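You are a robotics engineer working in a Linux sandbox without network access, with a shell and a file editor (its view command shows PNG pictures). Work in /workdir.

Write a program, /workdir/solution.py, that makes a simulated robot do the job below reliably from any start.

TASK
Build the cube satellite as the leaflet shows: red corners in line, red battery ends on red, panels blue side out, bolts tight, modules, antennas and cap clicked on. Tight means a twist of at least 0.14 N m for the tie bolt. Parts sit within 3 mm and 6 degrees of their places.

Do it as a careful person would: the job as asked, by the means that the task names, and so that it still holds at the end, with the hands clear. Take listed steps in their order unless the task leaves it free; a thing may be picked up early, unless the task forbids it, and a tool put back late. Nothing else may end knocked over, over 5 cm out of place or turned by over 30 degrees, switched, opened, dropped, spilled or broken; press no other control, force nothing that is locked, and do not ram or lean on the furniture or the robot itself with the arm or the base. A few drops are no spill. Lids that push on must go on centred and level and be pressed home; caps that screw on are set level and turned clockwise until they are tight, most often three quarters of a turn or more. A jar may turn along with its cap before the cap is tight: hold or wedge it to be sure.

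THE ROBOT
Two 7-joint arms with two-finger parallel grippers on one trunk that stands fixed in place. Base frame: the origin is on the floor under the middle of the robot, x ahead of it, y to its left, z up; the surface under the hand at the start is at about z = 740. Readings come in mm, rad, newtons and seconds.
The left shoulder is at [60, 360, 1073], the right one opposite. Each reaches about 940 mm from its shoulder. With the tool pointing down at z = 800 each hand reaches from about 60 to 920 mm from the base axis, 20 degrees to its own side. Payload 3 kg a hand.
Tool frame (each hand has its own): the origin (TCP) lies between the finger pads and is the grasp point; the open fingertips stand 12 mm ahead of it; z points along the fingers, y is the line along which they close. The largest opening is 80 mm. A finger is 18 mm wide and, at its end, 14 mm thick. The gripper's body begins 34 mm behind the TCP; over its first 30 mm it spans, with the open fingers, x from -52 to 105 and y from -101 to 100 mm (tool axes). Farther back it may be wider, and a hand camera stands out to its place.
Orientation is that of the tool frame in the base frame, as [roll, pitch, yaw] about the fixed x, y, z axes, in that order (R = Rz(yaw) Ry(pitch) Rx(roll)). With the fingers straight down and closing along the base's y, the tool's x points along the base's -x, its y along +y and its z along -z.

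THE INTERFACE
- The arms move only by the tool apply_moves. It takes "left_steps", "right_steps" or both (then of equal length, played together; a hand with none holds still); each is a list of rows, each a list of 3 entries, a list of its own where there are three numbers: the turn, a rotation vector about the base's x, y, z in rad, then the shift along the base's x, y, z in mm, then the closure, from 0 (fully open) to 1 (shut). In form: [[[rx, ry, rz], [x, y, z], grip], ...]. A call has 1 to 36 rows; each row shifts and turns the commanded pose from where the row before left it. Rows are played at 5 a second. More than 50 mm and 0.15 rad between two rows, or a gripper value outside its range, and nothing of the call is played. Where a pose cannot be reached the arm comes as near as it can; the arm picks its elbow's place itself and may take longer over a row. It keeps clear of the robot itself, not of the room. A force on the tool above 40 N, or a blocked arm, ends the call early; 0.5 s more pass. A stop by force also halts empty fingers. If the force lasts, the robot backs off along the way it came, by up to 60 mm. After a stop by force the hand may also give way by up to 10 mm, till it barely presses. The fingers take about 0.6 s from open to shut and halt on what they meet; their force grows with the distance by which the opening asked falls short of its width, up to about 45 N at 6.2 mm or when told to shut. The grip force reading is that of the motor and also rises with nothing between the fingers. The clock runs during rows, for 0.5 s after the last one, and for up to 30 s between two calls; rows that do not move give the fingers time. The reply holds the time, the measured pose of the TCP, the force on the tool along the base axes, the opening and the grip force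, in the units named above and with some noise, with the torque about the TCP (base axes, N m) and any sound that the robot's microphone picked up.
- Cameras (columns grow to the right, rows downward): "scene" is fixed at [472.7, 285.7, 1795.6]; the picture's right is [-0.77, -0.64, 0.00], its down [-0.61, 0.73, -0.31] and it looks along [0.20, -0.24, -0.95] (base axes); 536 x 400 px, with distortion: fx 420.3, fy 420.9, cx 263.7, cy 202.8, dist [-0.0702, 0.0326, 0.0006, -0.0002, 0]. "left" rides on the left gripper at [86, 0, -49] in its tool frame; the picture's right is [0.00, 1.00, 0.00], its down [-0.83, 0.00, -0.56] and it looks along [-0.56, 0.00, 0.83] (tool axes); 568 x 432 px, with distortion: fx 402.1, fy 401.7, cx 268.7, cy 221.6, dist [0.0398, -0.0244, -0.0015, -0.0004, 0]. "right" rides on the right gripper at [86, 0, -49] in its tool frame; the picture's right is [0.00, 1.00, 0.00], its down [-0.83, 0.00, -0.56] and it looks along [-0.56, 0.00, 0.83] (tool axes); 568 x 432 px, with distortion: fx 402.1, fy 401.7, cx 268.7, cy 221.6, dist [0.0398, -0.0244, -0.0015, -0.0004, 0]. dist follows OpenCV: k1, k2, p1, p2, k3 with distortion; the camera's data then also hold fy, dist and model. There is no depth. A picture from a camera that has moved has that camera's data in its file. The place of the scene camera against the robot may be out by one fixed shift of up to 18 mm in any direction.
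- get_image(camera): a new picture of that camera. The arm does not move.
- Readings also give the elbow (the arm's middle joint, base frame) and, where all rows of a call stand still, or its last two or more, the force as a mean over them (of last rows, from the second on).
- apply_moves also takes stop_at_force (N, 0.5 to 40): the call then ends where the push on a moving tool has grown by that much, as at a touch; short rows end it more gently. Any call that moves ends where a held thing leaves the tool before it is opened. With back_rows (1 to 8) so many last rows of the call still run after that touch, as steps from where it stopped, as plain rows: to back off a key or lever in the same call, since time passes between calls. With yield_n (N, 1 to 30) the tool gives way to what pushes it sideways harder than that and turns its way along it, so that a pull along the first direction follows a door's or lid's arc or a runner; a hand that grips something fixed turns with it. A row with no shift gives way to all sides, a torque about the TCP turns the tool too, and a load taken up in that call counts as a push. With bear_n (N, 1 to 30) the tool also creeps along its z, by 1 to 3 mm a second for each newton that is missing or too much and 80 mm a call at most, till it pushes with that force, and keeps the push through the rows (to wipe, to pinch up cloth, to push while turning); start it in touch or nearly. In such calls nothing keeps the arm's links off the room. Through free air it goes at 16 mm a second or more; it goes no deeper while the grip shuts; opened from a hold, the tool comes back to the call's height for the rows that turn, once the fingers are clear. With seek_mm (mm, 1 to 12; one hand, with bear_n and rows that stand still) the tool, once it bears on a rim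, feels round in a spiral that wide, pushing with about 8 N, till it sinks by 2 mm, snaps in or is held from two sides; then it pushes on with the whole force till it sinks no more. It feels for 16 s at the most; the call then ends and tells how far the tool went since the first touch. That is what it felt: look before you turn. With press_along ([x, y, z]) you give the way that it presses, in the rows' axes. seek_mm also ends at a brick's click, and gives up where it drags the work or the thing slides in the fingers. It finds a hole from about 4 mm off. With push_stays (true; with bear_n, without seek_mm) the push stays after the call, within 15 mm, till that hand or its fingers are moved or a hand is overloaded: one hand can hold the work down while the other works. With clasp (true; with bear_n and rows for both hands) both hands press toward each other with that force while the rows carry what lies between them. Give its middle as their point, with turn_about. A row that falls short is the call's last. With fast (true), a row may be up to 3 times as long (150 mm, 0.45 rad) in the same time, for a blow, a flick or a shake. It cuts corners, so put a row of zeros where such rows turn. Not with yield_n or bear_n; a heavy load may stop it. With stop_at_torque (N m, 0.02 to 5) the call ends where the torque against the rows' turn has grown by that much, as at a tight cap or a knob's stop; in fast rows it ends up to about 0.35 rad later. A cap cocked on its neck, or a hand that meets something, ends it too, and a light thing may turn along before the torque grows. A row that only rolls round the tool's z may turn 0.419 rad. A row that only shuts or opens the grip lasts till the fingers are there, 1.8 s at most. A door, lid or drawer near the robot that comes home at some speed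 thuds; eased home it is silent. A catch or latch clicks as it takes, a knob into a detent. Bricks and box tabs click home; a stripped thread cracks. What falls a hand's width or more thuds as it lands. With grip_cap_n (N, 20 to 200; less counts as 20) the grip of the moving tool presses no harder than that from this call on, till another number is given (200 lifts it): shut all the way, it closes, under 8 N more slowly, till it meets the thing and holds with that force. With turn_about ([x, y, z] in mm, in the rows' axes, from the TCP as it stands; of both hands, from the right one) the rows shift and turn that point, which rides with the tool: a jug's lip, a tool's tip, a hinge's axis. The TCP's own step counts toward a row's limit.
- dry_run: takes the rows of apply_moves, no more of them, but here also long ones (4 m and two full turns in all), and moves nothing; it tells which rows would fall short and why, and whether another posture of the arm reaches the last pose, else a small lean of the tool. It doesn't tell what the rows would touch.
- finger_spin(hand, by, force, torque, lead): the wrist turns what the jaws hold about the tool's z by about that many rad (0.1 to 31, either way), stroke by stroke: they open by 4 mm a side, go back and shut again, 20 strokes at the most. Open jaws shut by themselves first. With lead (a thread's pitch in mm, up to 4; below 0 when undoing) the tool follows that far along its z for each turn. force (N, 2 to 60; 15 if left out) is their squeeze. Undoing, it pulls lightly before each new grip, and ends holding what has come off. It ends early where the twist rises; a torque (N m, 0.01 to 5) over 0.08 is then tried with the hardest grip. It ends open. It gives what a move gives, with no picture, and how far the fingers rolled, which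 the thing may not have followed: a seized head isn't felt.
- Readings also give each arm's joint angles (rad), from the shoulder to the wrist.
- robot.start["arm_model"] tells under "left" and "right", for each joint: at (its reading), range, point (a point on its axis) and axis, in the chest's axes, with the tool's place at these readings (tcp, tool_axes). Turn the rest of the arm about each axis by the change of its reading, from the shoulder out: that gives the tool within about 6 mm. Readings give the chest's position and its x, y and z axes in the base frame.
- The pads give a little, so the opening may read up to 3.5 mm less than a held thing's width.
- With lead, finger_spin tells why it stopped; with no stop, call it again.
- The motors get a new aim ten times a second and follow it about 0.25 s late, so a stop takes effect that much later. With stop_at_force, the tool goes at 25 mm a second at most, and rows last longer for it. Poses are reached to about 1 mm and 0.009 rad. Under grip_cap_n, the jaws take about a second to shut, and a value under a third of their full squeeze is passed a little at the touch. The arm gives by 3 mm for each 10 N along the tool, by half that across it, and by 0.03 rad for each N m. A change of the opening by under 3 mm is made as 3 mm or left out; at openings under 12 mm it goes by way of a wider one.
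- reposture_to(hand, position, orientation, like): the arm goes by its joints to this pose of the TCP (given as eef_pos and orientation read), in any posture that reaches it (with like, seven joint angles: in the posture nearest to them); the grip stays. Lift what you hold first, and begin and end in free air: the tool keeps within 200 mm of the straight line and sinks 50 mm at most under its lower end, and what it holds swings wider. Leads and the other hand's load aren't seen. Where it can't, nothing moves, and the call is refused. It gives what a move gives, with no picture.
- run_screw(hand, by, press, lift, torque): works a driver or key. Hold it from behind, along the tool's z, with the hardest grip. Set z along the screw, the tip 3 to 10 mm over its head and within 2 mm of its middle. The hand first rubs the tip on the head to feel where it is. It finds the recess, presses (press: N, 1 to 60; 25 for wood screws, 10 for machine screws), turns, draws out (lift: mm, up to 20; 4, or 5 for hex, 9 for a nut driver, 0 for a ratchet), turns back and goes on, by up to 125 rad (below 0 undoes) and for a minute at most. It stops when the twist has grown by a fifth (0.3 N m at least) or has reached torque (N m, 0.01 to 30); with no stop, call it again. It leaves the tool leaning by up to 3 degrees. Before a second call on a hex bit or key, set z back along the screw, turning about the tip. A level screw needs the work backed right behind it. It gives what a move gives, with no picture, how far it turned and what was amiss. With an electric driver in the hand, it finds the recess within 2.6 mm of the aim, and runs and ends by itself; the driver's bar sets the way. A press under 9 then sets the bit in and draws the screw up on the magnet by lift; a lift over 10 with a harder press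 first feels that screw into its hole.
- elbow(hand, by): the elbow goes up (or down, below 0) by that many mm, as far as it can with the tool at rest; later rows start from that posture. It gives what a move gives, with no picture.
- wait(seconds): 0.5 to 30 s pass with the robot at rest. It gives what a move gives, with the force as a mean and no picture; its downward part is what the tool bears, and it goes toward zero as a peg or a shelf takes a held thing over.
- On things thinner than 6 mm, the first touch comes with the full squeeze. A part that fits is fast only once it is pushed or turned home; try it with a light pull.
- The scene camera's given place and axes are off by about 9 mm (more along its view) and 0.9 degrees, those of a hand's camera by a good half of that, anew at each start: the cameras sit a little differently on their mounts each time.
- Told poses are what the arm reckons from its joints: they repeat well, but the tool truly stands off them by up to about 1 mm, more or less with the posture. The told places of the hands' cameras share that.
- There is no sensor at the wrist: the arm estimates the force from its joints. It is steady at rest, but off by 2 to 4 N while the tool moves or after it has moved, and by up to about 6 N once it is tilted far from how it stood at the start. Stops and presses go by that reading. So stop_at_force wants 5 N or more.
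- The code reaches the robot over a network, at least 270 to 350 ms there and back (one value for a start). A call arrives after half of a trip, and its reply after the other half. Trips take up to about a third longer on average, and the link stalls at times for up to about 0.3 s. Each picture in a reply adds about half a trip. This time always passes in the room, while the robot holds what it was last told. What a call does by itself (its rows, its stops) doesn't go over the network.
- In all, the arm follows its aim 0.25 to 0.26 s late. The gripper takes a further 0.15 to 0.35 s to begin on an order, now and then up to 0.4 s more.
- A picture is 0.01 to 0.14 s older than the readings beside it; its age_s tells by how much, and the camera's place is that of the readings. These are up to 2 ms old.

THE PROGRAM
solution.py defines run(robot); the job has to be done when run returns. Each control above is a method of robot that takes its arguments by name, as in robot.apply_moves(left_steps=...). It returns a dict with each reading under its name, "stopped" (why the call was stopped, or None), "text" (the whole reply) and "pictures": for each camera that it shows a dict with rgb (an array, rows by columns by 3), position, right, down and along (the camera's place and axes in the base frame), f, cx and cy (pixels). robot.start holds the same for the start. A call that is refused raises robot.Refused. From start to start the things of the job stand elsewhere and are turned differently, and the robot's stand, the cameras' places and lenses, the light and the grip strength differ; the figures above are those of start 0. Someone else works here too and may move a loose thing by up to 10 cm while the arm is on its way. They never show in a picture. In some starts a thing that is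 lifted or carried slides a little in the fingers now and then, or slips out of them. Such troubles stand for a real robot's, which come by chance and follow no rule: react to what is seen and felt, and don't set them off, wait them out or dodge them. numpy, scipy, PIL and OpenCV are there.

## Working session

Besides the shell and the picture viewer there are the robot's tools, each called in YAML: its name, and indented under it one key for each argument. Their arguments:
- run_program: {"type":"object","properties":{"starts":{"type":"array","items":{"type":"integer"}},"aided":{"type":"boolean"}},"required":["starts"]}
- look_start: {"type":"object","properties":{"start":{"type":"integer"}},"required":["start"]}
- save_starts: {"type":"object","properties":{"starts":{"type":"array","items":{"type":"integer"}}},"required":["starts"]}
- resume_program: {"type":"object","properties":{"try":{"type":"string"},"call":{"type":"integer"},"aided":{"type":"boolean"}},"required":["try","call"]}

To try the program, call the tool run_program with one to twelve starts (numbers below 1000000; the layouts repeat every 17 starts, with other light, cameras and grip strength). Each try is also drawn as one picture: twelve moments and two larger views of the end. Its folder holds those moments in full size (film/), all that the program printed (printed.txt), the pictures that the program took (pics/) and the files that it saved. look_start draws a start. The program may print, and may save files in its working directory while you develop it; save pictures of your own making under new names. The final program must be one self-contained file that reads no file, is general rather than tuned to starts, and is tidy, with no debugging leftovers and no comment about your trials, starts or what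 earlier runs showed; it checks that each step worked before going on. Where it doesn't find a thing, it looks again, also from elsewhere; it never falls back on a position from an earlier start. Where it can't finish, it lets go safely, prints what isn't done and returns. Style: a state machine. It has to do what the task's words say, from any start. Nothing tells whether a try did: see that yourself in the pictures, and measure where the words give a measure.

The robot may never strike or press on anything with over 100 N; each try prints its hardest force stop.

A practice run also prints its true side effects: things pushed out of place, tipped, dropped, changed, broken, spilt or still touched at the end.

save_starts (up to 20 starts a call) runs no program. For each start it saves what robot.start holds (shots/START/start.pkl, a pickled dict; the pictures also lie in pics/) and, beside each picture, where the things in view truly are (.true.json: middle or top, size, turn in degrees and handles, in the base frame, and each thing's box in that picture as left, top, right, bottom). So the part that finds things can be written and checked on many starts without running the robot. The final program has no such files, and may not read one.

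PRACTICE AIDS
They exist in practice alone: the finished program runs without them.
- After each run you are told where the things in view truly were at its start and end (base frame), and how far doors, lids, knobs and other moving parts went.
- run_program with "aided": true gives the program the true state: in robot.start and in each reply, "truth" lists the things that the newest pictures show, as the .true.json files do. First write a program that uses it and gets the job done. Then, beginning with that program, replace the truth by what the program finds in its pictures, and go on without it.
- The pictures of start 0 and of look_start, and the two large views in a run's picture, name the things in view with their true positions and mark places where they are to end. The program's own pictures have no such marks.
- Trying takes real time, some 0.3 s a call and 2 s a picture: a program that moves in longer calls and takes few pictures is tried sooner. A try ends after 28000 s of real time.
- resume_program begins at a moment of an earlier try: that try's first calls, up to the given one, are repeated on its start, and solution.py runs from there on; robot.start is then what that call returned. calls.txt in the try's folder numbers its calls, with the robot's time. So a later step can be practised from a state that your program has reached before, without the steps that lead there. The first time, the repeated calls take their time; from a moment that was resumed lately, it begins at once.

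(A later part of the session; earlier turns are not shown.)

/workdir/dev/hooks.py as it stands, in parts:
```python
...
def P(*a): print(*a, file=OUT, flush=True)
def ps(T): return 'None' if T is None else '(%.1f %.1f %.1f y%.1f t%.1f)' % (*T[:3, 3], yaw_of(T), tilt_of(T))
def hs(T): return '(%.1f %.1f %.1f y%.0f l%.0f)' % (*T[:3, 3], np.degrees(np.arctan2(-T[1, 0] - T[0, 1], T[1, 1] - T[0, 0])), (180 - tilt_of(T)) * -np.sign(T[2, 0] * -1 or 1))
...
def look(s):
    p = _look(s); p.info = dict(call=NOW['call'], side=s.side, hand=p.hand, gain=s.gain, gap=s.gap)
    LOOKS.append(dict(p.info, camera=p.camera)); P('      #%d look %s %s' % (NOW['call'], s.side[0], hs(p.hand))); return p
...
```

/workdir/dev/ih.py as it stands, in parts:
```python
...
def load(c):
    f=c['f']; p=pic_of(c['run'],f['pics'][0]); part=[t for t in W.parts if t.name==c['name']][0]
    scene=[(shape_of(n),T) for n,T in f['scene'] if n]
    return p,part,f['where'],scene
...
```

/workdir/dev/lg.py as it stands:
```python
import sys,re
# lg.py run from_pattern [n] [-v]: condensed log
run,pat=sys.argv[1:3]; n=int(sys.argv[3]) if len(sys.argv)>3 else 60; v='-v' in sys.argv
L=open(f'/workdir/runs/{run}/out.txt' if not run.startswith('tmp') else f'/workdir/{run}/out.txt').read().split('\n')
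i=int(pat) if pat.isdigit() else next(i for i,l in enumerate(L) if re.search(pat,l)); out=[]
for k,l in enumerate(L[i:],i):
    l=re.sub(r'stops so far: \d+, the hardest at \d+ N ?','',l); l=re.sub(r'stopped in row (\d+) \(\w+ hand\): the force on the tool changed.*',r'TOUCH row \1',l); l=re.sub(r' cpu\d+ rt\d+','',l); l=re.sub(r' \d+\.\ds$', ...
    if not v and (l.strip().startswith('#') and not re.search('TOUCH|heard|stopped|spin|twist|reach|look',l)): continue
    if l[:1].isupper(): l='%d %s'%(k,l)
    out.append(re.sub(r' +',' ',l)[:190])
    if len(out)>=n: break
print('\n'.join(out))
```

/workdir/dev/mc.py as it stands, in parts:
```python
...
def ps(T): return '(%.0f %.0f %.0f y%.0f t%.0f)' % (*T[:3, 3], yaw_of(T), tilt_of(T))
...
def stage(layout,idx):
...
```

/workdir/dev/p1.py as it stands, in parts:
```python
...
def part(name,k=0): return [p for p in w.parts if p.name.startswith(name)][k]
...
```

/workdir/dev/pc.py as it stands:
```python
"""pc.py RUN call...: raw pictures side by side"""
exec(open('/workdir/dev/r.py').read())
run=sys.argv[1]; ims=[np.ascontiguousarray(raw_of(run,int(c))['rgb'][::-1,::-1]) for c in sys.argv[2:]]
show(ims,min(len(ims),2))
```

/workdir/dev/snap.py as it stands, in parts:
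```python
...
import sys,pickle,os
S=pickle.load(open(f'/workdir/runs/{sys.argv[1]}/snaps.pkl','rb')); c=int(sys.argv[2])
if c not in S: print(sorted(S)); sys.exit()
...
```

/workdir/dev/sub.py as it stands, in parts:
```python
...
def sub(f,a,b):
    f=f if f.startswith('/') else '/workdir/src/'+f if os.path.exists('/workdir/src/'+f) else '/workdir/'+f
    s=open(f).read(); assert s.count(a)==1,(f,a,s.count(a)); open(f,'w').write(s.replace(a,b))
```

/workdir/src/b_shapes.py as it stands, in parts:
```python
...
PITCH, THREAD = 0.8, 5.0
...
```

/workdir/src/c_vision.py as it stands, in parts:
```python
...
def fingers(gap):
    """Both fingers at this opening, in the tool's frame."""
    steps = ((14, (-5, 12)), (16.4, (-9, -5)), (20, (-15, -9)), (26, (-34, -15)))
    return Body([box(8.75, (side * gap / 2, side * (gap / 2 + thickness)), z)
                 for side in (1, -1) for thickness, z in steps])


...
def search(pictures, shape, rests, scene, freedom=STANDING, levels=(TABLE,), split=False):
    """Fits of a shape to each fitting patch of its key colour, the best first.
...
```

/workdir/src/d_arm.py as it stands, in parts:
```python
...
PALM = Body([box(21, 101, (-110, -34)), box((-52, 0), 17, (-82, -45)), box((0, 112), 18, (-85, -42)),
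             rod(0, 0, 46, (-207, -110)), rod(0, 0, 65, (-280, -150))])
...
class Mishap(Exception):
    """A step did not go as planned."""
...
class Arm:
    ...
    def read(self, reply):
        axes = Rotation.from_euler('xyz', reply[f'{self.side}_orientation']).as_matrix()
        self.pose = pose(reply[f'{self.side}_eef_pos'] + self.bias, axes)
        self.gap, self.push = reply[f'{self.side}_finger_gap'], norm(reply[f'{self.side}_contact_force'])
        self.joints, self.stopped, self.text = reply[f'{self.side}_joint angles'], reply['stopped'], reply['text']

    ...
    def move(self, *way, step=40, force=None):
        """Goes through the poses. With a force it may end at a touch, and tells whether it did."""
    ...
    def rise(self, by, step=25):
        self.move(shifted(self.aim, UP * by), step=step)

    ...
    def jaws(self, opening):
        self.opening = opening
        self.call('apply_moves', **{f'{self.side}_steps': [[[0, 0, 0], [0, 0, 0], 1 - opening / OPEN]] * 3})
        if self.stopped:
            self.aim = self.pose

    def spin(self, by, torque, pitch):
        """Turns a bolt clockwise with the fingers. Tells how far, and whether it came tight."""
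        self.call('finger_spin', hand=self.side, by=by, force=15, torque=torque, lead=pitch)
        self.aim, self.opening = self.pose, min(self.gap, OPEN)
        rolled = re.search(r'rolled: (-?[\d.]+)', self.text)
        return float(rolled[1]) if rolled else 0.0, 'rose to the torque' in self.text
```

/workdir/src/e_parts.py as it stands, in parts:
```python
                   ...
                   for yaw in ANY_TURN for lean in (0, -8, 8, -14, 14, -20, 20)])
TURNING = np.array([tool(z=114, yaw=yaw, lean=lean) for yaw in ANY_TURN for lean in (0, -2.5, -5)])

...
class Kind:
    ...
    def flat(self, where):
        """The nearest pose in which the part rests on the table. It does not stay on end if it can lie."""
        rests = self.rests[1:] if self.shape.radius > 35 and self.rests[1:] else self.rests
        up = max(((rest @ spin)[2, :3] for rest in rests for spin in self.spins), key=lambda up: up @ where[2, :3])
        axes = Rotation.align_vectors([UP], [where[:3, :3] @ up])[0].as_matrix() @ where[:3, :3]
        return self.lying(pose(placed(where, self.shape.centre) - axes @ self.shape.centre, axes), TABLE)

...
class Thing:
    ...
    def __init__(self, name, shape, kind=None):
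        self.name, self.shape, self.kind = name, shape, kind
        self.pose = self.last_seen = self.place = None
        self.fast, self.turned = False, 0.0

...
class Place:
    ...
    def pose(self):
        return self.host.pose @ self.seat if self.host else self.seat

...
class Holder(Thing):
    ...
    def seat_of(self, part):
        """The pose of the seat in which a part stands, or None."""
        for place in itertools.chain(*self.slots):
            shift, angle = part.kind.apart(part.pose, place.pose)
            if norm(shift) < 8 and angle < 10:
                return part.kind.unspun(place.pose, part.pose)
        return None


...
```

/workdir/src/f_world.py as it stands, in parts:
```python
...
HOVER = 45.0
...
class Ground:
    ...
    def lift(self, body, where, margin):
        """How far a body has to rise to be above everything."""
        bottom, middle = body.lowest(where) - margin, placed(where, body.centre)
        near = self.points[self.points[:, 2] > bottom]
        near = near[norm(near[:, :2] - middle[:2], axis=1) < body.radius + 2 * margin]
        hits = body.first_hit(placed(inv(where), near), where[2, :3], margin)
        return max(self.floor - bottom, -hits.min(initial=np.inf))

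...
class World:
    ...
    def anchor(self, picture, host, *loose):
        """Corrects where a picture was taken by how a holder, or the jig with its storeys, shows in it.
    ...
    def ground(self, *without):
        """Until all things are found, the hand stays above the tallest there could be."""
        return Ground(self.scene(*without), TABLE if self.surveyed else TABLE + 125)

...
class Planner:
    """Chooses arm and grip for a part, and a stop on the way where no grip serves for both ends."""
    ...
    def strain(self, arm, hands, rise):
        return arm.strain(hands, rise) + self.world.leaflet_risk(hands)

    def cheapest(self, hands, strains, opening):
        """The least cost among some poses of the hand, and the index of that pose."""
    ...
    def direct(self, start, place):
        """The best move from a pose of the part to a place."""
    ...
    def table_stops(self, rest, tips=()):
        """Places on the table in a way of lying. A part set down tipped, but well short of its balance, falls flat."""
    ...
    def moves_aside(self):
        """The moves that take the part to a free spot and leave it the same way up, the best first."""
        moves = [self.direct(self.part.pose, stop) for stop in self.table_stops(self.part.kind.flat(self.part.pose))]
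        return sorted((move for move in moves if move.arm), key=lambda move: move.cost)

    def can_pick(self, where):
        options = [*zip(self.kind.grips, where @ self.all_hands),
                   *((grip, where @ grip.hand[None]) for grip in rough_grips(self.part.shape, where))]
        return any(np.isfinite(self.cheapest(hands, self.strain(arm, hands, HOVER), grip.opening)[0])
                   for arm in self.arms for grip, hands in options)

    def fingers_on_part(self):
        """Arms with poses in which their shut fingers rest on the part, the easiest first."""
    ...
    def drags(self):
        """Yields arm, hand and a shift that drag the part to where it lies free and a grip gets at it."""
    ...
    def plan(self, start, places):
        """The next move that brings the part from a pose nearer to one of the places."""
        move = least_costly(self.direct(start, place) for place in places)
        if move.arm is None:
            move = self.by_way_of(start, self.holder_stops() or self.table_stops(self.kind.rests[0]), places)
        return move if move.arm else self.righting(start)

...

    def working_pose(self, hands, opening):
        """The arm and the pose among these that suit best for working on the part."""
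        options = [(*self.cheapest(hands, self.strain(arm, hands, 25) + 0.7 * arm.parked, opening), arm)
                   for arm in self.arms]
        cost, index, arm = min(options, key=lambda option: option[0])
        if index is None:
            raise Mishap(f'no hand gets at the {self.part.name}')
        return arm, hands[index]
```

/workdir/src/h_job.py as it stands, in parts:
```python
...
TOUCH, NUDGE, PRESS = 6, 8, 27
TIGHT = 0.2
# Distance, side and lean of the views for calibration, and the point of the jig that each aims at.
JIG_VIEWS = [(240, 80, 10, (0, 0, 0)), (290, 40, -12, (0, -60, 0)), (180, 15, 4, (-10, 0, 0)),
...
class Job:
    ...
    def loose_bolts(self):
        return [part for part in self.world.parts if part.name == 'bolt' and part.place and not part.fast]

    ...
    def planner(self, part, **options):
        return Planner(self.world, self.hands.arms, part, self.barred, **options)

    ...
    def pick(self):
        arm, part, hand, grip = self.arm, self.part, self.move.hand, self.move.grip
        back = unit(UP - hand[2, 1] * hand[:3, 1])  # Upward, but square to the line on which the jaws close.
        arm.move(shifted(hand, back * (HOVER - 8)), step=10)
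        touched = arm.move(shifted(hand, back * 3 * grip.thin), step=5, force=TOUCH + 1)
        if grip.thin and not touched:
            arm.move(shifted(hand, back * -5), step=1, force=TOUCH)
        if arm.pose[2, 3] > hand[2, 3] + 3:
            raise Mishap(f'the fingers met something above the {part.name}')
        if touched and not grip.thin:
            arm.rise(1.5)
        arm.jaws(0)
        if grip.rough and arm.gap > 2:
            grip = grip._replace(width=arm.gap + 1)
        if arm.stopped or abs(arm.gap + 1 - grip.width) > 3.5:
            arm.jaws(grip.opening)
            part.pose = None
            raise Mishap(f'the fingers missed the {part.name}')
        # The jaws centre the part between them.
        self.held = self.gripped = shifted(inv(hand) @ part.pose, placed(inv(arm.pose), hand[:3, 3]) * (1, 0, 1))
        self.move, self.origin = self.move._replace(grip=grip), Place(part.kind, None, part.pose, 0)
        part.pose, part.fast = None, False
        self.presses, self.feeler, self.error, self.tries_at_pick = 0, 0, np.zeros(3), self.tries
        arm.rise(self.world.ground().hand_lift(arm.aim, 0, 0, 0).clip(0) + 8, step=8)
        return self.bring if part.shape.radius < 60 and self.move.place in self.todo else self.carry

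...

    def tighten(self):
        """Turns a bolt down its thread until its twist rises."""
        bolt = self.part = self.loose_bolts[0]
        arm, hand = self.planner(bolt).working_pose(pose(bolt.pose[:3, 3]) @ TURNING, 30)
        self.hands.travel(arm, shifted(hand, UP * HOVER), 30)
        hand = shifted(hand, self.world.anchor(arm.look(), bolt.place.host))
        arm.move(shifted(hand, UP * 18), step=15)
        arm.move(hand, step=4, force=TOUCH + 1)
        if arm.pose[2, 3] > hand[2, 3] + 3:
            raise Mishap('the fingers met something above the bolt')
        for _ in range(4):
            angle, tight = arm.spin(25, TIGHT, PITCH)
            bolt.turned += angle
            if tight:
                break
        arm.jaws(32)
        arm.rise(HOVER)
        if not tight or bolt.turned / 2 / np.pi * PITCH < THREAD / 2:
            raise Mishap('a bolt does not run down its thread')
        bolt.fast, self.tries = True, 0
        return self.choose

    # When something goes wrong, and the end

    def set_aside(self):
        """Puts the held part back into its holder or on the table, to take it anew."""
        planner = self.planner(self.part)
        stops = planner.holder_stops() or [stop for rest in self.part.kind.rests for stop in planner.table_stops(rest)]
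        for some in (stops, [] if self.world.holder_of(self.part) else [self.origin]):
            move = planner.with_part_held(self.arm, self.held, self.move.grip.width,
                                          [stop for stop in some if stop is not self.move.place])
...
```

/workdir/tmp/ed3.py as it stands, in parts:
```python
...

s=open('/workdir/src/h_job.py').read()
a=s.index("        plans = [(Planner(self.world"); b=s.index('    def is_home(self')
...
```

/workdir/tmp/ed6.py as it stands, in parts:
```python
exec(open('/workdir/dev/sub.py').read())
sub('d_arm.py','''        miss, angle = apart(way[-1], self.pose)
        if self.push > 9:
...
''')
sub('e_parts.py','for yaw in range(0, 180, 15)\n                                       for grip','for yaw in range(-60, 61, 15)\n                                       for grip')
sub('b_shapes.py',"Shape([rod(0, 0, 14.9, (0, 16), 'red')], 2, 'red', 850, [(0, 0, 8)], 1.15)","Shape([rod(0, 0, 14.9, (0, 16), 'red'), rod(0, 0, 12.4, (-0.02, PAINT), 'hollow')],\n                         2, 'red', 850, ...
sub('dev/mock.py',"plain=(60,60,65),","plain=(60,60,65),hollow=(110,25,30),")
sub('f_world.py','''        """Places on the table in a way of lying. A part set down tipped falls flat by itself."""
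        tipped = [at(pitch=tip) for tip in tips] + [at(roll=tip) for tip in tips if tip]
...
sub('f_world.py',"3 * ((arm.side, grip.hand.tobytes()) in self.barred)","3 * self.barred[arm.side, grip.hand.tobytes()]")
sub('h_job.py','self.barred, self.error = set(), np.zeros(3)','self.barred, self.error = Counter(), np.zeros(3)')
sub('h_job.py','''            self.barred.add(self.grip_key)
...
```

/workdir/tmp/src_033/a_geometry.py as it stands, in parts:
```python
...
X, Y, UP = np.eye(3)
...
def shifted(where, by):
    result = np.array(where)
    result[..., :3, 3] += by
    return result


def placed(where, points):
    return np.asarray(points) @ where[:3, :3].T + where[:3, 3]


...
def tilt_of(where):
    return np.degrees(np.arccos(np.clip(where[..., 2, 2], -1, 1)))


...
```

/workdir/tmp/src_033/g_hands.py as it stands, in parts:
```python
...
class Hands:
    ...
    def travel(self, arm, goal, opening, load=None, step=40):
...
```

```bash
cd /workdir && n=$(grep -n "MISHAP" runs/035_start113/out.txt | head -1 | cut -d: -f1); python3 dev/lg.py 035_start113 $((n-12)) 125 | cut -c1-185 | grep -v "^ *#.*look\|CHOOSE\|snap [0-9]\|search"
```

```text
 [217] track panel rack (844.3 -170.1 739.9 y0.3 t0.2) e0.86 c0.50 n251 d[ 1.5 0.2 -0. ]
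 [218] track panel (867.3 -216.2 744.0 y0.6 t1.1) e0.90 c0.50 n98 d[ 0. -0.2 0. ]
648 PICK t635 tries 0 panel
 held (868.9 -216.0 752.7 y0.5 t0.8) in hand [-7.2 0. 31.95] feeler 0
654 BRING t642 tries 0 panel
 #305 r n15 (807.9 -214.3 846.4 y-179 l11) gap 0.0 gf 29 F [1, -1, -1] q [ 0.2 0.9 -0. 1.4 -0. 0.7 -2.9] stopped in row 4 (right hand): the held thing left the tool; the commanded pose 
 !! MISHAP Slip stopped in row 4 (right hand): the held thing left the tool; the commanded pose is now the measured one
657 RECOVER t644 tries 1 panel
661 LOCATE t646 tries 1 panel
 [220] track panel (1004.6 -172.5 741.1 y158.9 t90.1) e0.75 c0.50 n218 d[ 1.8 -0.2 -0. ]
 [222] track panel (1018.3 -90.9 741.2 y176.1 t90.2) e0.77 c0.50 n214 d[ 1.7 -0.3 0.2]
 [224] track panel (1018.3 -90.9 741.0 y167.8 t89.9) e0.75 c0.50 n215 d[ 1.9 -0.3 -0. ]
 [227] track panel (868.3 -214.8 749.2 y0.0 t8.8) e0.96 c0.99 n833 d[-0. 0. -0.]
 rests (868.3 -214.8 749.3 y0.0 t8.9) vs seat [ 143. -320.9 -13.2] 8.9 fast False
 plan panel (868.3 -214.8 749.3 y0.0 t8.9) right cost 1.1 w 70.4 pick (863.6 -225.5 822.8 y179 l17) put (722.3 100.1 872.4 y180 l12) to (723.0 100.1 762.0 y-0.1 t0.0) FINAL
680 APPROACH t662 tries 1 panel
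 [229] track panel rack (844.7 -169.9 739.8 y0.4 t0.1) e0.81 c0.50 n294 d[ 1.9 0.3 -0.1]
 [230] track panel (867.3 -218.1 744.0 y0.6 t6.7) e0.38 c0.50 n97 d[ 0. -2.2 0. ]
 plan panel (869.1 -215.7 743.9 y0.6 t0.1) right cost 1.4 w 70.4 pick (868.3 -215.6 818.3 y-179 l12) put (722.3 100.1 872.4 y180 l12) to (723.0 100.1 762.0 y-0.1 t0.0) FINAL
688 APPROACH t700 tries 1.5 panel
 [231] track panel rack (844.2 -170.5 739.8 y0.5 t0.1) e0.69 c0.50 n278 d[ 1.4 -0.3 -0.1]
 [232] track panel (867.3 -218.3 744.0 y0.6 t5.9) e0.24 c0.50 n98 d[ 0. -2.3 0. ]
693 PICK t703 tries 1.5 panel
 #320 r n9 f7 (868.2 -216.1 840.8 y-179 l12) gap 77.0 gf 0 F [1, 1, 0] TOUCH row 6
 !! MISHAP Mishap the fingers met something above the panel
697 RECOVER t707 tries 2.5 panel
 plan panel (868.7 -216.3 743.9 y0.6 t0.1) right cost 1.5 w 70.4 pick (867.8 -216.2 818.3 y1 l-12) put (722.3 100.1 872.4 y-0 l-12) to (723.0 100.1 762.0 y-0.1 t0.0) FINAL
702 APPROACH t709 tries 2.5 panel
 [233] track panel rack (844.4 -169.7 740.1 y0.3 t0.1) e0.69 c0.50 n232 d[1.6 0.5 0.2]
 [234] track panel (867.3 -220.3 744.0 y0.6 t2.2) e0.23 c0.94 n253 d[ 0. -4.3 0. ]
707 PICK t715 tries 2.5 panel
 #326 r n9 f7 (867.9 -215.3 840.6 y0 l-12) gap 77.0 gf 0 F [2, 0, 0] TOUCH row 6
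 !! MISHAP Mishap the fingers met something above the panel
711 RECOVER t719 tries 3.5 panel
 plan panel (866.4 -124.0 743.9 y0.6 t0.1) right cost 2.4 w 70.4 pick (864.8 -123.9 818.1 y-179 l24) put (721.6 100.1 872.2 y180 l24) to (723.0 100.1 762.0 y-0.1 t0.0) FINAL
716 APPROACH t721 tries 3.5 panel
 [235] track panel rack (845.0 -170.6 740.0 y0.4 t0.1) e0.80 c0.50 n343 d[ 2.1 -0.4 0. ]
 [236] track panel (866.4 -124.0 743.9 y0.5 t1.9) e0.74 c0.50 n98 d[ 0. -0. 0.]
721 PICK t727 tries 3.5 panel
 held (868.3 -124.7 751.9 y0.3 t1.8) in hand [-12.32 0. 30.15] feeler 0
727 BRING t735 tries 3.5 panel
730 CARRY t743 tries 3.5 panel
732 ALIGN t745 tries 3.5 panel
 [237] track panel inhand d[ 0.2 -0. 0.4] a[-0. 0.5 -0.2] e0.93 n168
 [238] track None (770.1 99.8 762.3 y-0.1 t0.0) e0.87 c0.85 n761 d[ 0.7 -0.2 0.3]
 held (723.8 99.7 855.6 y-0.3 t0.6) in hand [-12.11 -0.02 29.78] feeler 0
739 LOWER t747 tries 3.5 panel
 lowered in h 36.3
744 RELEASE t756 tries 3.5 panel
750 SEAT t760 tries 4 panel
 #348 r n20 f8 (718.9 92.6 858.9 y90 l-8) gap 0.0 gf 29 F [1, -1, -1] q [ 0.7 1.1 -0.2 1. 0.3 1. -1.1] TOUCH row 20
 seat -> accept
756 ACCEPT t774 tries 4 panel
 plan panel (868.9 -215.5 744.2 y0.6 t0.1) right cost 2.7 w 70.4 pick (867.3 -215.5 818.4 y-179 l24) put (769.4 52.2 872.2 y-90 l24) to (769.4 53.6 762.0 y89.9 t0.0) FINAL
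760 APPROACH t774 tries 0 panel
 [239] track panel rack (844.6 -170.3 740.2 y0.4 t0.1) e0.77 c0.50 n358 d[ 1.7 -0.1 0.2]
 [240] track panel (867.2 -213.7 744.0 y0.5 t7.6) e0.39 c0.50 n98 d[-0. 2.3 0. ]
765 PICK t779 tries 0 panel
 #355 r n9 f7 (869.3 -215.9 822.6 y-179 l24) gap 77.0 gf 0 F [5, 0, -1] TOUCH row 9
 !! MISHAP Mishap the fingers met something above the panel
769 RECOVER t784 tries 1 panel
 plan panel (869.0 -216.0 744.3 y0.6 t0.1) right cost 2.8 w 70.4 pick (867.8 -216.0 818.6 y-179 l18) put (769.4 52.6 872.3 y-90 l18) to (769.4 53.6 762.0 y89.9 t0.0) FINAL
774 APPROACH t786 tries 1 panel
 [241] track panel rack (844.4 -170.3 739.8 y0.4 t0.1) e0.76 c0.50 n363 d[ 1.6 -0.1 -0.2]
 [242] track panel (867.3 -216.6 744.0 y0.5 t4.2) e0.81 c0.50 n98 d[ 0. -0.6 0. ]
779 PICK t788 tries 1 panel
 held (868.9 -216.5 752.0 y0.7 t4.1) in hand [-9.07 0. 30.95] feeler 0
785 BRING t796 tries 1 panel
787 CARRY t800 tries 1 panel
790 ALIGN t810 tries 1 panel
 [243] track panel inhand d[-0.2 -0. 0.2] a[ 0.1 0.1 -0.5] e0.91 n164
 [244] track None (770.2 100.3 762.4 y0.0 t0.0) e0.85 c0.84 n616 d[0.7 0.3 0.4]
 held (770.4 53.7 855.8 y89.4 t0.2) in hand [-8.76 0.07 30.87] feeler 0
797 LOWER t811 tries 1 panel
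 #371 r n8 f6 (770.4 53.0 918.8 y-90 l18) gap 70.4 gf 40 F [-1, 0, -3] TOUCH row 7
 lowered BLOCKED h 83.0
801 LOWER t816 tries 1 panel
 lowered in h 36.4
806 RELEASE t824 tries 1 panel
812 SEAT t828 tries 1.5 panel
 #379 r n20 f8 (761.0 50.5 858.8 y15 l-9) gap 0.0 gf 31 F [1, -1, 0] q [ 0.8 1.1 -0.5 1. 0.5 1. 0.1] TOUCH row 20
 seat -> accept
818 ACCEPT t842 tries 1.5 panel
 plan top plate (823.0 467.5 739.9 y26.7 t0.1) left cost 0.3 w 23.6 pick (822.9 467.4 759.1 y12 l-0) put (769.4 100.0 865.2 y-15 l-0) to (769.4 100.0 846.0 y-0.1 t0.0) FINAL
822 APPROACH t842 tries 0 top plate
 [245] track top plate (824.1 466.8 740.5 y26.6 t0.0) e0.91 c0.88 n340 d[ 1.1 -0.7 0.5]
```

```bash
cd /workdir && n=$(grep -n "MISHAP.*met some" runs/035_start114/out.txt | head -1 | cut -d: -f1); sed -n "$((n-10)),$((n+16))p" runs/035_start114/out.txt | sed -E 's/ +/ /g' | cut -c1-200
```

```text
 snap 181
CHOOSE t369 cpu45 rt909 tries 0 orange module
 plan blue deck (811.9 275.9 740.0 y-0.2 t0.1) left cost 0.3 w 20 pick (823.9 275.9 761.5 y-90 l0) put (782.3 99.9 839.5 y-90 l-0) to (770.3 99.9 818.0 y0.1 t0.0) FINAL
APPROACH t369 cpu45 rt909 tries 0 blue deck
 #183 l n14 (824.8 277.1 806.5 y-90 l0) gap 31.8 gf 0 F [0, 1, 0] q [-0.1 1.1 0.3 1.1 -0.3 1. -1.3]
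 #184 look l (824.8 277.1 806.5 y-90 l0)
 [178] track blue deck (812.3 276.6 740.2 y-0.2 t0.1) e0.80 c0.88 n564 d[0.4 0.6 0.2] 0.2s
PICK t374 cpu45 rt921 tries 0 blue deck
 #185 l n2 (824.4 277.0 798.5 y-90 l0) gap 31.8 gf 0 F [0, 1, 0]
 #186 l n9 f7 (824.9 276.1 766.0 y-90 l-0) gap 31.8 gf 0 F [-1, -1, 1] stopped in row 9 (left hand): the force on the tool changed by as much as was asked; the commanded pose now lies on the row's lin
 !! MISHAP Mishap the fingers met something above the blue deck
RECOVER t379 cpu45 rt929 tries 1 blue deck
 #187 l n4 (824.7 275.9 791.3 y-90 l0) gap 31.8 gf 0 F [0, -1, 1]
 snap 187
CHOOSE t380 cpu45 rt931 tries 1 blue deck
 plan blue deck (812.3 276.6 740.2 y-0.2 t0.1) left cost 0.5 w 20 pick (824.3 275.9 763.0 y-90 l10) put (782.3 99.3 840.8 y-90 l10) to (770.3 99.9 818.0 y0.1 t0.0) FINAL
APPROACH t380 cpu46 rt931 tries 1 blue deck
 #189 l n4 (824.3 275.7 808.1 y-90 l10) gap 31.8 gf 0 F [-1, 0, 1]
 #190 look l (824.3 275.7 808.1 y-90 l10)
 [179] track blue deck (812.3 275.6 740.1 y-0.1 t0.1) e0.87 c0.88 n512 d[-0. -1. -0.] 0.2s
PICK t383 cpu46 rt937 tries 1 blue deck
 #191 l n2 (824.1 274.9 800.2 y-90 l10) gap 31.8 gf 0 F [0, 0, 1]
 #192 l n9 f7 (824.1 275.2 763.1 y-90 l10) gap 31.8 gf 0 F [-1, -1, 0]
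 #193 l n3 (824.0 275.3 762.9 y-90 l10) gap 19.8 gf 29 F [-2, 0, 2]
 #194 l n2 (824.2 275.2 771.1 y-90 l10) gap 19.8 gf 29 F [0, -1, -1]
 held (812.2 275.4 748.3 y-0.0 t0.1) in hand [ -0.93 -12. 6.72] feeler 0
CARRY t390 cpu46 rt955 tries 1 blue deck
```

```bash
cd /workdir && python3 - <<'E'
exec(open('/workdir/dev/sub.py').read())
sub('e_parts.py',"for lean in (0, -2.5, -5)])","for lean in (0, -3, -4, -5, -7)])")
sub('e_parts.py',"if norm(shift) < 8 and angle < 10:","if norm(shift) < 5.5 and angle < 6:")
sub('f_world.py','''    def working_pose(self, hands, opening):
        """The arm and the pose among these that suit best for working on the part."""
        options = [(*self.cheapest(hands, self.strain(arm, hands, 25) + 0.7 * arm.parked, opening), arm)
''','''    def working_pose(self, hands, opening, costs=0):
        """The arm and the pose among these that suit best for working on the part."""
        options = [(*self.cheapest(hands, costs + self.strain(arm, hands, 25) + 0.7 * arm.parked, opening), arm)
''')
sub('d_arm.py','''        """Turns a bolt clockwise with the fingers. Tells how far, and whether it came tight."""''','''        """Turns a bolt clockwise with the fingers. Tells how far, and the twist that it met."""''')
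sub('d_arm.py','''        rolled = re.search(r'rolled: (-?[\\d.]+)', self.text)
        return float(rolled[1]) if rolled else 0.0, 'rose to the torque' in self.text
''','''        rolled, twist = (float(found[1]) if found else 0.0 for found in (
            re.search(r'rolled: (-?[\\d.]+)', self.text), re.search(r'at about ([\\d.]+) N m', self.text)))
        return rolled, torque if 'rose to the torque' in self.text else twist
''')
sub('h_job.py','TIGHT = 0.2\n','TIGHT, TIGHT_ENOUGH = 0.2, 0.16\n')
s=open('/workdir/src/h_job.py').read()
a=s.index("    def tighten(self):"); b=s.index("    # When something goes wrong")
s=s[:a]+'''    def tighten(self):
        """Turns a bolt down its thread until its twist rises. The hand leans no more than its reach demands."""
        bolt = self.part = self.loose_bolts[0]
        hands = pose(bolt.pose[:3, 3]) @ TURNING
        arm, hand = self.planner(bolt).working_pose(hands, 30, 180 - tilt_of(hands))
        self.hands.travel(arm, shifted(hand, UP * HOVER), 30)
        hand = shifted(hand, self.world.anchor(arm.look(), bolt.place.host))
        arm.move(shifted(hand, UP * 18), step=15)
        for _ in range(4):
            head = hand[:3, 3] - UP * min(bolt.screwed_in, THREAD - 1.5)
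            if arm.pose[2, 3] > head[2] + 1.5:
                arm.move(pose(head, arm.aim[:3, :3]), step=4, force=TOUCH + 1)
            if arm.pose[2, 3] > head[2] + 3:
                raise Mishap('the fingers met something above the bolt')
            angle, twist = arm.spin(25, TIGHT, PITCH)
            bolt.screwed_in += angle / 2 / np.pi * PITCH
            bolt.fast = twist >= (TIGHT_ENOUGH if self.tries else TIGHT) and bolt.screwed_in > 0.75 * THREAD
            if bolt.fast:
                break
        arm.jaws(32)
        arm.rise(HOVER)
        if not bolt.fast:
            raise Mishap('a bolt does not come tight')
        self.tries = 0
        return self.choose

'''+s[b:]
open('/workdir/src/h_job.py','w').write(s)
sub('e_parts.py',"self.fast, self.turned = False, 0.0","self.fast, self.screwed_in = False, 0.0")
sub('h_job.py','''        if arm.pose[2, 3] > hand[2, 3] + 3:
            raise Mishap(f'the fingers met something above the {part.name}')
''','''        if arm.pose[2, 3] > hand[2, 3] + 3:
            if self.tries:
                self.barred[self.grip_key] += 1
                part.pose = None
            raise Mishap(f'the fingers met something above the {part.name}')
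''')
E
sed -i 's/t\.turned/t.screwed_in/g' dev/hooks.py; grep -n "turned" dev/*.py | grep -v "^dev/[a-z][0-9]" | head; cat dev/drop2.py; cat dev/mc2.py; python3 - <<'E'
import re,glob
v=[]
for d in sorted(glob.glob('/workdir/runs/033_start1*')+glob.glob('/workdir/runs/035_start1*')):
    t=0
    for l in open(d+'/out.txt'):
        if l.startswith('TIGHTEN'): t=0
        m=re.search(r'rolled: (\S+)',l)
        if m:
            t+=float(m[1])
            if 'rose to' in l: v.append(round(t,1))
print(sorted(v))
E
```

```text
def forced(s, n, nxt):
    if n == 'give_up' and s.todo and DEV.get('skip', True):
        NOW.setdefault('mishaps', []).append('SKIPPED ' + s.todo[0].kind.name); s.part.place = s.todo.pop(0); s.part.fast = True; s.tries = 0; s.held = None
        if s.part.pose is None: s.part.last_seen = None
        return s.choose
    if n == 'pick' and s.held is not None and not getattr(s.part, 'dropped', 0):
        s.part.dropped = 1
        rng = NOW.setdefault('rng', np.random.default_rng(int(abs(s.arm.mount[0, 3]) * 1e4) + DEV.get('seed', 0)))
        if rng.random() < DEV['p'].get(s.part.name, 0): NOW['fuse'] = int(rng.integers(*DEV.get('rows', (4, 42))))
    if n == 'align': NOW['fuse'] = None
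    return nxt
_call = Arm.call
def call(arm, control, **kw):
    rows = kw.get(arm.side + '_steps')
    if control == 'apply_moves' and NOW.get('fuse') is not None:
        if NOW['fuse'] < len(rows):
            s = NOW['job']; k = NOW['fuse']; NOW['fuse'] = None; rows = rows[:k + 2]
            for r in rows[k:]: r[2] = 1 - min(s.move.grip.width + 12, OPEN) / OPEN
            _call(arm, control, **{arm.side + '_steps': rows}); arm.aim = arm.pose; arm.jaws(min(s.move.grip.width + 12, OPEN)); arm.opening = 0
            P('  FORCED DROP', ps(arm.pose @ s.held)); raise Slip('forced')
        NOW['fuse'] -= len(rows)
    _call(arm, control, **kw)
Arm.call = call
"""mc2.py panel|bolt n seed: recovery from settled poses in the clutter"""
src=open('/workdir/dev/mc.py').read(); exec(src[:src.rindex("if __name__")])
from scipy.optimize import minimize
def settle(w,part,T):
    g=w.ground(part); c=placed(T,part.shape.centre)
    def po(x):
        R=turn([x[0],x[1],0])@T[:3,:3]; Q=pose(c-R@part.shape.centre,R); Q=part.kind.lying(Q,TABLE); return shifted(Q,UP*g.lift(part.shape,Q,0))
    best=min((minimize(lambda x:placed(po(x),part.shape.centre)[2],x0,method='Nelder-Mead',options=dict(xatol=.004,fatol=.05,initial_simplex=x0+np.array([[0,0],[.15,0],[0,.15]]))) for x0 in np.array([[0,0],[.3,0],[-.3,0],[0,.3],[0,-.3]])),key=lambda r:r.fun)
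    return po(best.x)
def fall(w,part,pl,rng):
    a,b=part.last_seen,pl.pose[:3,3]
    while True:
        c=np.array([630,rng.uniform(a[1],b[1]),0])+np.r_[rng.normal(0,35,2),0]; c[0]=max(c[0],570)
        R=at(yaw=rng.uniform(0,360))@part.kind.rests[rng.integers(1,len(part.kind.rests))]
        T=settle(w,part,shifted(R,c-placed(R,part.shape.centre))); z=placed(T,part.shape.centre)[2]
        if (part.shape.lowest(T)<TABLE+1 or z<765 or norm(c[:2]-(770,100))<25) and c[0]<890: return T
def chain(w,arms,part,pl,rng):
    log=[]; part0=part
    for k in range(9):
        todo=[p for p in w.places if p.kind is pl.kind and p not in [q.place for q in w.parts]]
        part=part0; mv=Planner(w,arms,part,Counter()).plan(part.pose,todo); how=''
        if mv.arm is None:
            j=Job.__new__(Job); j.world=w; j.part=part; j.todo=todo; j.barred=Counter(); j.hands=type('H',(),dict(arms=arms))
            part,mv=next((x for x in j.ways_out() if x[1].arm),(part,NO_MOVE)); how='aside '+('rough ' if mv.grip and mv.grip.rough else '')+('other ' if part is not part0 else '')
        if mv.arm is None:
            d=next(Planner(w,arms,part,Counter()).drags(),None)
            if d is None: return False,log
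            part.seen_at(shifted(part.kind.flat(part.pose),d[2])); log.append('drag %s'%d[2][:2].round()); continue
        if mv.place in todo and part is not part0: part.seen_at(mv.place.pose); part.place=mv.place; log.append('other'); continue
        if mv.place in todo: return True,log+['final l%.0f>%.0f'%(180-tilt_of(mv.hand),180-tilt_of(mv.place.pose@mv.spin@inv(part.pose)@mv.hand))]
        part.seen_at(mv.place.pose@mv.spin)
        if not mv.place.host: part.seen_at(part.kind.flat(part.pose))
        log.append(how+('holder' if mv.place.host else ps(part.pose)))
    return False,log
name,n=sys.argv[1],int(sys.argv[2]); rng=np.random.default_rng(int(sys.argv[3])); bad=0
for k in range(n):
    w,arms,part,pl=stage(k%17,dict(panel=7,bolt=12)[name]+rng.integers(4)); part.seen_at(fall(w,part,pl,rng)); T=part.pose; t=time.time()
    ok,log=chain(w,arms,part,pl,rng); bad+=not ok
    print('ok  ' if ok else 'FAIL',w.places.index(pl),placed(T,part.shape.centre).round(0),'up',T[2,:3].round(2),'dir %.0f'%np.degrees(np.arctan2(T[1,2],T[0,2])),log,'%.0fs'%(time.time()-t),flush=True)
print('failed',bad,'of',n)
[1.4, 4.0, 37.4, 37.5, 37.5, 37.6, 37.7, 37.7, 37.7, 37.7, 37.8, 37.8, 37.8, 37.8, 37.8, 37.8, 37.8, 37.8, 37.8, 37.8, 37.8, 37.9, 37.9, 37.9, 37.9, 37.9, 38.0, 38.0, 38.0, 38.0, 38.0, 38.0, 38.0, 38.0, 38.0, 38.0, 38.1, 38.1, 38.1, 38.1, 38.1, 38.2, 38.2, 38.3, 38.3, 38.3, 38.3, 38.4, 38.5, 38.5, 38.5, 38.5, 38.6, 38.6, 38.6, 38.7, 38.7, 38.7, 38.7, 38.7, 38.7, 38.8, 38.8, 38.9, 39.0, 39.0, 39.0, 39.0, 39.1, 39.1, 39.1, 39.1, 39.2, 39.2, 39.2, 39.3, 39.4, 39.4, 39.5, 39.5, 39.5, 39.5, 39.5, 39.5, 39.6, 39.7, 39.7, 39.7, 40.0, 40.4, 44.6, 48.2]
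```

```bash
cd /workdir && sed -i 's/bolt.screwed_in > 0.75 \* THREAD/bolt.screwed_in > 0.85 * THREAD/' src/h_job.py && sed -n 222,244p runs/034_start101/out.txt | cut -c1-200 | grep "rests\|track" ; grep -n "rests" runs/034_start101/out.txt | tail -3 | cut -c1-150; python3 dev/pc.py 034_start101 389 391; cat dev/fi.py
```

```text
    [21] track panel (631.9 -99.9 738.9 y-92.2 t4.5) e0.90 c0.50 n29 d[-2.8 -0.1 -1.2] 0.4s
    [23] track panel (707.1 -149.0 733.4 y11.4 t18.7) e0.41 c0.98 n476 d[ -0.2 -17.1  -6.6] 0.5s
    [25] track panel (707.1 -157.4 734.1 y10.3 t18.7) e0.42 c0.90 n470 d[ -5.3 -17.9  -5.8] 0.5s
    [28] track panel (793.8 -218.2 760.0 y12.9 t89.3) e0.84 c0.99 n1079 d[-0. -0.  0.] 0.6s
  rests (793.8 -218.2 760.0 y12.9 t89.3) vs seat [ 14.7   3.1 -24.8] 89.7 fast False
353:  rests (875.5 -208.8 761.3 y14.0 t90.8) fast False
379:  rests (875.4 -208.8 761.6 y-8.6 t90.7) fast False
406:  rests (875.3 -208.7 761.8 y11.6 t90.5) fast False
"""fi.py RUN snap kind call...: find_in offline"""
exec(open('/workdir/dev/r.py').read())
run,snap,kind=sys.argv[1:4]; L={l['call']:l for l in pickle.load(open(f'/workdir/runs/{run}/looks.pkl','rb'))['looks']}
S=pickle.load(open(f'/workdir/runs/{run}/snaps.pkl','rb'))[int(snap)]
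for t,v in zip(W.things,S['things']): t.pose=v[0]
K=[p for p in W.parts if p.name.startswith(kind)][0].kind; pics=[pic_of(run,L[int(c)]) for c in sys.argv[4:]]
_s=search
def search(*a,**k):
    t=time.time(); r=_s(*a,**k); print('search',len(r),'%.0fs'%(time.time()-t)); [print('   ',fs(f),W.is_vacant(K.shape,f.pose)) for f in r[:4]]; return r
T=W.find_in(pics,K); print(len(K.shape.edge))
if T is not None: print(fs(judge(pics,K.shape,T,W.scene())),placed(T,K.shape.centre),'lowest',K.shape.lowest(T)); show([over(p,[(K.shape,T)],W.scene(),size=330,pad=40) for p in pics],3)Traceback (most recent call last):
  File "/workdir/dev/pc.py", line 3, in <module>
    run=sys.argv[1]; ims=[np.ascontiguousarray(raw_of(run,int(c))['rgb'][::-1,::-1]) for c in sys.argv[2:]]
                                               ~~~~~~^^^^^^^^^^^^
  File "<string>", line 7, in raw_of
KeyError: 389
```

View /workdir/tmp/m.png

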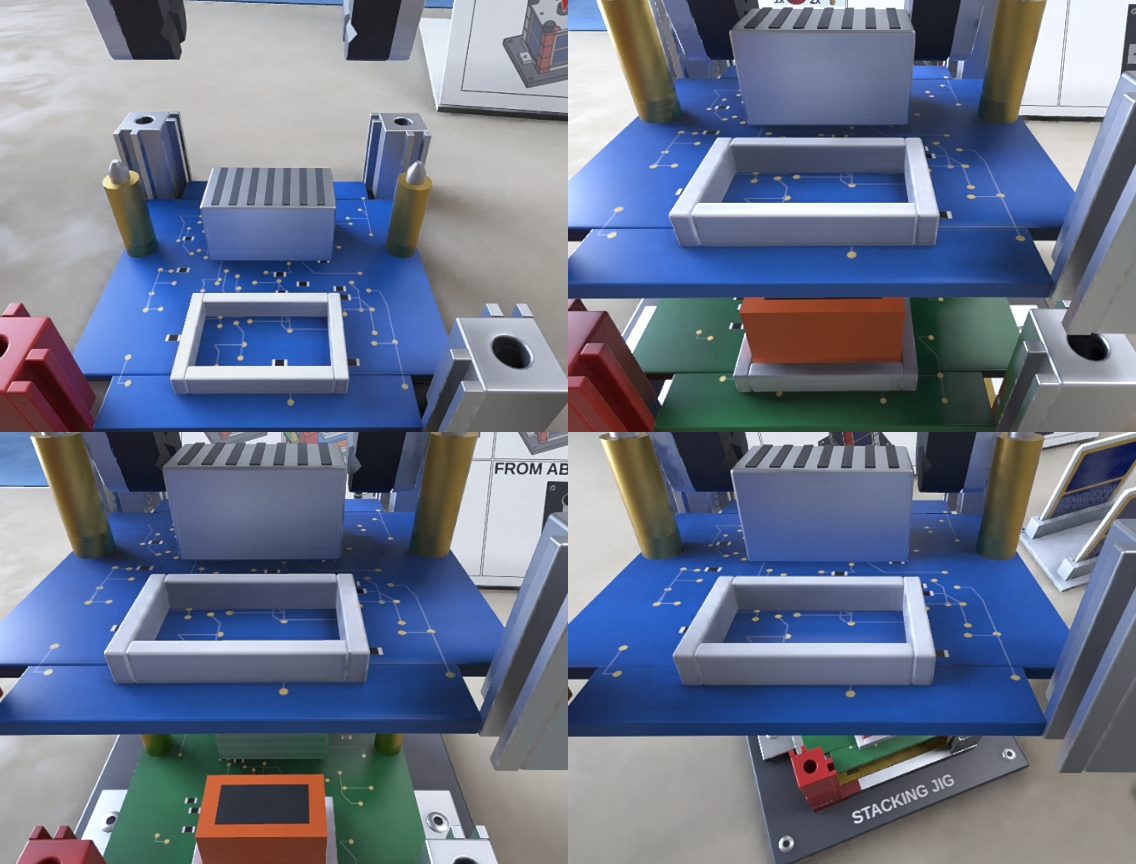

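```bash
cd /workdir && cat > dev/rk.py <<'E'
"""rk.py RUN snap: why is there no way out for a stray?"""
src=open('/workdir/dev/mc.py').read(); exec(src[:src.rindex("if __name__")])
import pickle
w,arms,part,pl=stage(16,7)
S=pickle.load(open(f'/workdir/runs/{sys.argv[1]}/snaps.pkl','rb'))[int(sys.argv[2])]
for t,v in zip(w.things,S['things']): t.pose,t.last_seen=v[:2]; t.place=None if v[2] is None else w.places[v[2]]
todo=[w.places[i] for i in S['todo']]; places=[p for p in todo if p.kind is todo[0].kind]
part=next(p for p in w.parts if p.kind is todo[0].kind and not p.place)
pl=Planner(w,arms,part,Counter()); print(ps(part.pose),part.last_seen,w.area.reshape(-1,2).round()[::3].tolist())
for arm in arms:
    hands=part.pose@pl.all_hands; st=pl.strain(arm,hands,HOVER); ok=np.argwhere(np.isfinite(st))
    print(arm.side,len(ok),[(round(180-float(tilt_of(hands[k,j]))),hands[k,j][:3,3].round().tolist(),round(pl.ground.lift(fingers(79),hands[k,j],.2),1),round(pl.ground.lift(PALM,hands[k,j],5),1)) for k,j in ok][:30])
t=pl.fingers_on_part(); print('touches',len(t),[(a.side,h[:3,3].round().tolist(),round(180-float(tilt_of(h)))) for a,h in t[:8]])
print('can_pick',pl.can_pick(part.pose),'aside',len(pl.moves_aside()),'drag',next(pl.drags(),None))
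E
python3 dev/rk.py 034_start101 443
```

```text
(875 -209 761 y14 t91) [ 834.36 -213.81  760.79] [[936.0, 223.0], [889.0, 482.0], [595.0, 487.0], [572.0, 174.0], [589.0, -227.0], [724.0, -370.0], [728.0, -372.0], [733.0, -373.0], [737.0, -372.0], [879.0, -260.0]]
left 0 []
right 48 [(55, [802.0, -218.0, 762.0], np.float64(4.4), np.float64(87.4)), (49, [802.0, -218.0, 763.0], np.float64(4.0), np.float64(80.7)), (55, [802.0, -218.0, 762.0], np.float64(4.4), np.float64(103.0)), (49, [802.0, -218.0, 763.0], np.float64(4.0), np.float64(89.8)), (1, [803.0, -218.0, 772.0], np.float64(-19.4), np.float64(-60.4)), (16, [865.0, -210.0, 775.0], np.float64(-20.3), np.float64(-4.9)), (16, [802.0, -218.0, 774.0], np.float64(-4.2), np.float64(-1.0)), (31, [864.0, -210.0, 775.0], np.float64(-20.4), np.float64(46.9)), (31, [801.0, -218.0, 775.0], np.float64(-7.6), np.float64(44.8)), (41, [801.0, -218.0, 775.0], np.float64(-9.3), np.float64(61.1)), (48, [800.0, -218.0, 774.0], np.float64(-10.3), np.float64(69.8)), (1, [803.0, -218.0, 772.0], np.float64(-19.4), np.float64(12.7)), (16, [802.0, -218.0, 774.0], np.float64(-4.2), np.float64(30.1)), (16, [865.0, -210.0, 775.0], np.float64(-20.3), np.float64(-56.4)), (31, [801.0, -218.0, 775.0], np.float64(-7.6), np.float64(48.0)), (31, [864.0, -210.0, 775.0], np.float64(-20.4), np.float64(-14.4)), (41, [863.0, -210.0, 775.0], np.float64(-20.4), np.float64(6.8)), (48, [863.0, -210.0, 775.0], np.float64(-20.4), np.float64(17.1)), (1, [819.0, -216.0, 772.0], np.float64(0.2), np.float64(-60.6)), (16, [849.0, -212.0, 774.0], np.float64(-20.1), np.float64(42.2)), (16, [818.0, -216.0, 774.0], np.float64(0.1), np.float64(-43.2)), (31, [848.0, -212.0, 775.0], np.float64(-20.2), np.float64(73.4)), (31, [817.0, -216.0, 775.0], np.float64(-1.4), np.float64(17.8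)), (41, [816.0, -216.0, 775.0], np.float64(-0.2), np.float64(42.4)), (48, [816.0, -216.0, 775.0], np.float64(-0.8), np.float64(55.1)), (1, [819.0, -216.0, 772.0], np.float64(0.2), np.float64(12.7)), (16, [818.0, -216.0, 774.0], np.float64(0.1), np.float64(34.4)), (16, [849.0, -212.0, 774.0], np.float64(-20.1), np.float64(-56.2)), (31, [817.0, -216.0, 775.0], np.float64(-1.4), np.float64(57.4)), (31, [848.0, -212.0, 775.0], np.float64(-20.2), np.float64(-15.9))]
touches 96 [('right', [814.0, -238.0, 774.0], 0), ('right', [814.0, -238.0, 774.0], 0), ('right', [814.0, -238.0, 774.0], 0), ('right', [816.0, -197.0, 774.0], 0), ('right', [816.0, -197.0, 774.0], 0), ('right', [816.0, -197.0, 774.0], 0), ('right', [816.0, -197.0, 774.0], 0), ('right', [834.0, -238.0, 776.0], 15)]
can_pick True aside 4 drag None
```

```bash
cd /workdir && cat >> dev/rk.py <<'E'
print('spots',pl.spots,[w.places.index(p) for p in places])
for m in pl.moves_aside(): print(' aside',m.arm.side,round(m.cost,1),placed(m.place.pose,part.shape.centre).round(),np.degrees(np.arctan2(m.place.pose[1,2],m.place.pose[0,2])).round(),pl.plan(m.place.pose,places).cost)
for st in pl.table_stops(part.kind.flat(part.pose)):
    print(placed(st.pose,part.shape.centre)[:2].round(),np.degrees(np.arctan2(st.pose[1,2],st.pose[0,2])).round(),'%.1f %.1f'%(pl.direct(part.pose,st).cost,pl.plan(st.pose,places).cost),end=' | ')
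E
python3 dev/rk.py 034_start101 443 | tail -7
```

```text
can_pick True aside 4 drag None
spots [array([610.14, 267.11]), array([710.14, 307.11]), array([610.14, 367.11]), array([630.14, 467.11])] [9]
 aside right 5.1 [610. 267. 741.] -173.0 7.056653612305703
 aside right 5.1 [610. 267. 741.] 7.0 7.0566536123057
 aside right 5.2 [610. 267. 741.] -128.0 7.1130753078982645
 aside right 5.2 [610. 267. 741.] 52.0 7.113075307898262
[610. 267.] -173.0 5.1 7.1 | [610. 267.] -128.0 5.2 7.1 | [610. 267.] -83.0 inf 7.2 | [610. 267.] -38.0 inf inf | [610. 267.] 7.0 5.1 7.1 | [610. 267.] 52.0 5.2 7.1 | [610. 267.] 97.0 inf 7.2 | [610. 267.] 142.0 inf inf | [710. 307.] -173.0 inf 7.4 | [710. 307.] -128.0 inf 7.1 | [710. 307.] -83.0 inf 7.2 | [710. 307.] -38.0 inf inf | [710. 307.] 7.0 inf 7.4 | [710. 307.] 52.0 inf 7.1 | [710. 307.] 97.0 inf 7.2 | [710. 307.] 142.0 inf inf | [610. 367.] -173.0 inf 7.1 | [610. 367.] -128.0 inf 7.1 | [610. 367.] -83.0 inf 7.2 | [610. 367.] -38.0 inf 7.1 | [610. 367.] 7.0 inf 7.1 | [610. 367.] 52.0 inf 7.1 | [610. 367.] 97.0 inf 7.2 | [610. 367.] 142.0 inf 7.1 | [630. 467.] -173.0 inf 7.1 | [630. 467.] -128.0 inf 7.1 | [630. 467.] -83.0 inf 7.2 | [630. 467.] -38.0 inf 7.1 | [630. 467.] 7.0 inf 7.1 | [630. 467.] 52.0 inf 7.1 | [630. 467.] 97.0 inf 7.2 | [630. 467.] 142.0 inf 7.1 | 
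```

```bash
cd /workdir && python3 - <<'E'
import pickle
S=pickle.load(open('/workdir/runs/034_start101/snaps.pkl','rb'))[443]; print(S['area'].reshape(-1,2).round().tolist()[:12], S['todo'])
E
sed -i "s/^todo=\[w.places/w.area=S['area']\ntodo=[w.places/" dev/rk.py; python3 dev/rk.py 034_start101 443 | tail -7 | cut -c1-600 | grep -v "^right\|^left\|^touch"
```

```text
[[865.0, 424.0], [625.0, 424.0], [625.0, -276.0], [685.0, -336.0], [765.0, -336.0], [865.0, -236.0]] [9]
(875 -209 761 y14 t91) [ 834.36 -213.81  760.79] [[865.0, 424.0], [685.0, -336.0]]
can_pick True aside 0 drag None
spots [array([664.73, 304.47]), array([764.73, 284.47]), array([724.73, 384.47])] [9]
[665. 304.] -173.0 inf 7.1 | [665. 304.] -128.0 inf 7.1 | [665. 304.] -83.0 inf 7.2 | [665. 304.] -38.0 inf 7.1 | [665. 304.] 7.0 inf 7.1 | [665. 304.] 52.0 inf 7.1 | [665. 304.] 97.0 inf 7.2 | [665. 304.] 142.0 inf 7.1 | [765. 284.] -173.0 inf 7.4 | [765. 284.] -128.0 inf inf | [765. 284.] -83.0 inf 7.2 | [765. 284.] -38.0 inf inf | [765. 284.] 7.0 inf 7.4 | [765. 284.] 52.0 inf inf | [765. 284.] 97.0 inf 7.2 | [765. 284.] 142.0 inf inf | [725. 384.] -173.0 inf 7.4 | [725. 384.] -128.0 inf 7.3 | [725. 384.] -83.0 inf 7.2 | [725. 384.] -38.0 inf inf | [725. 384.] 7.0 inf 7.4 | [725. 384.] 52.0
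```

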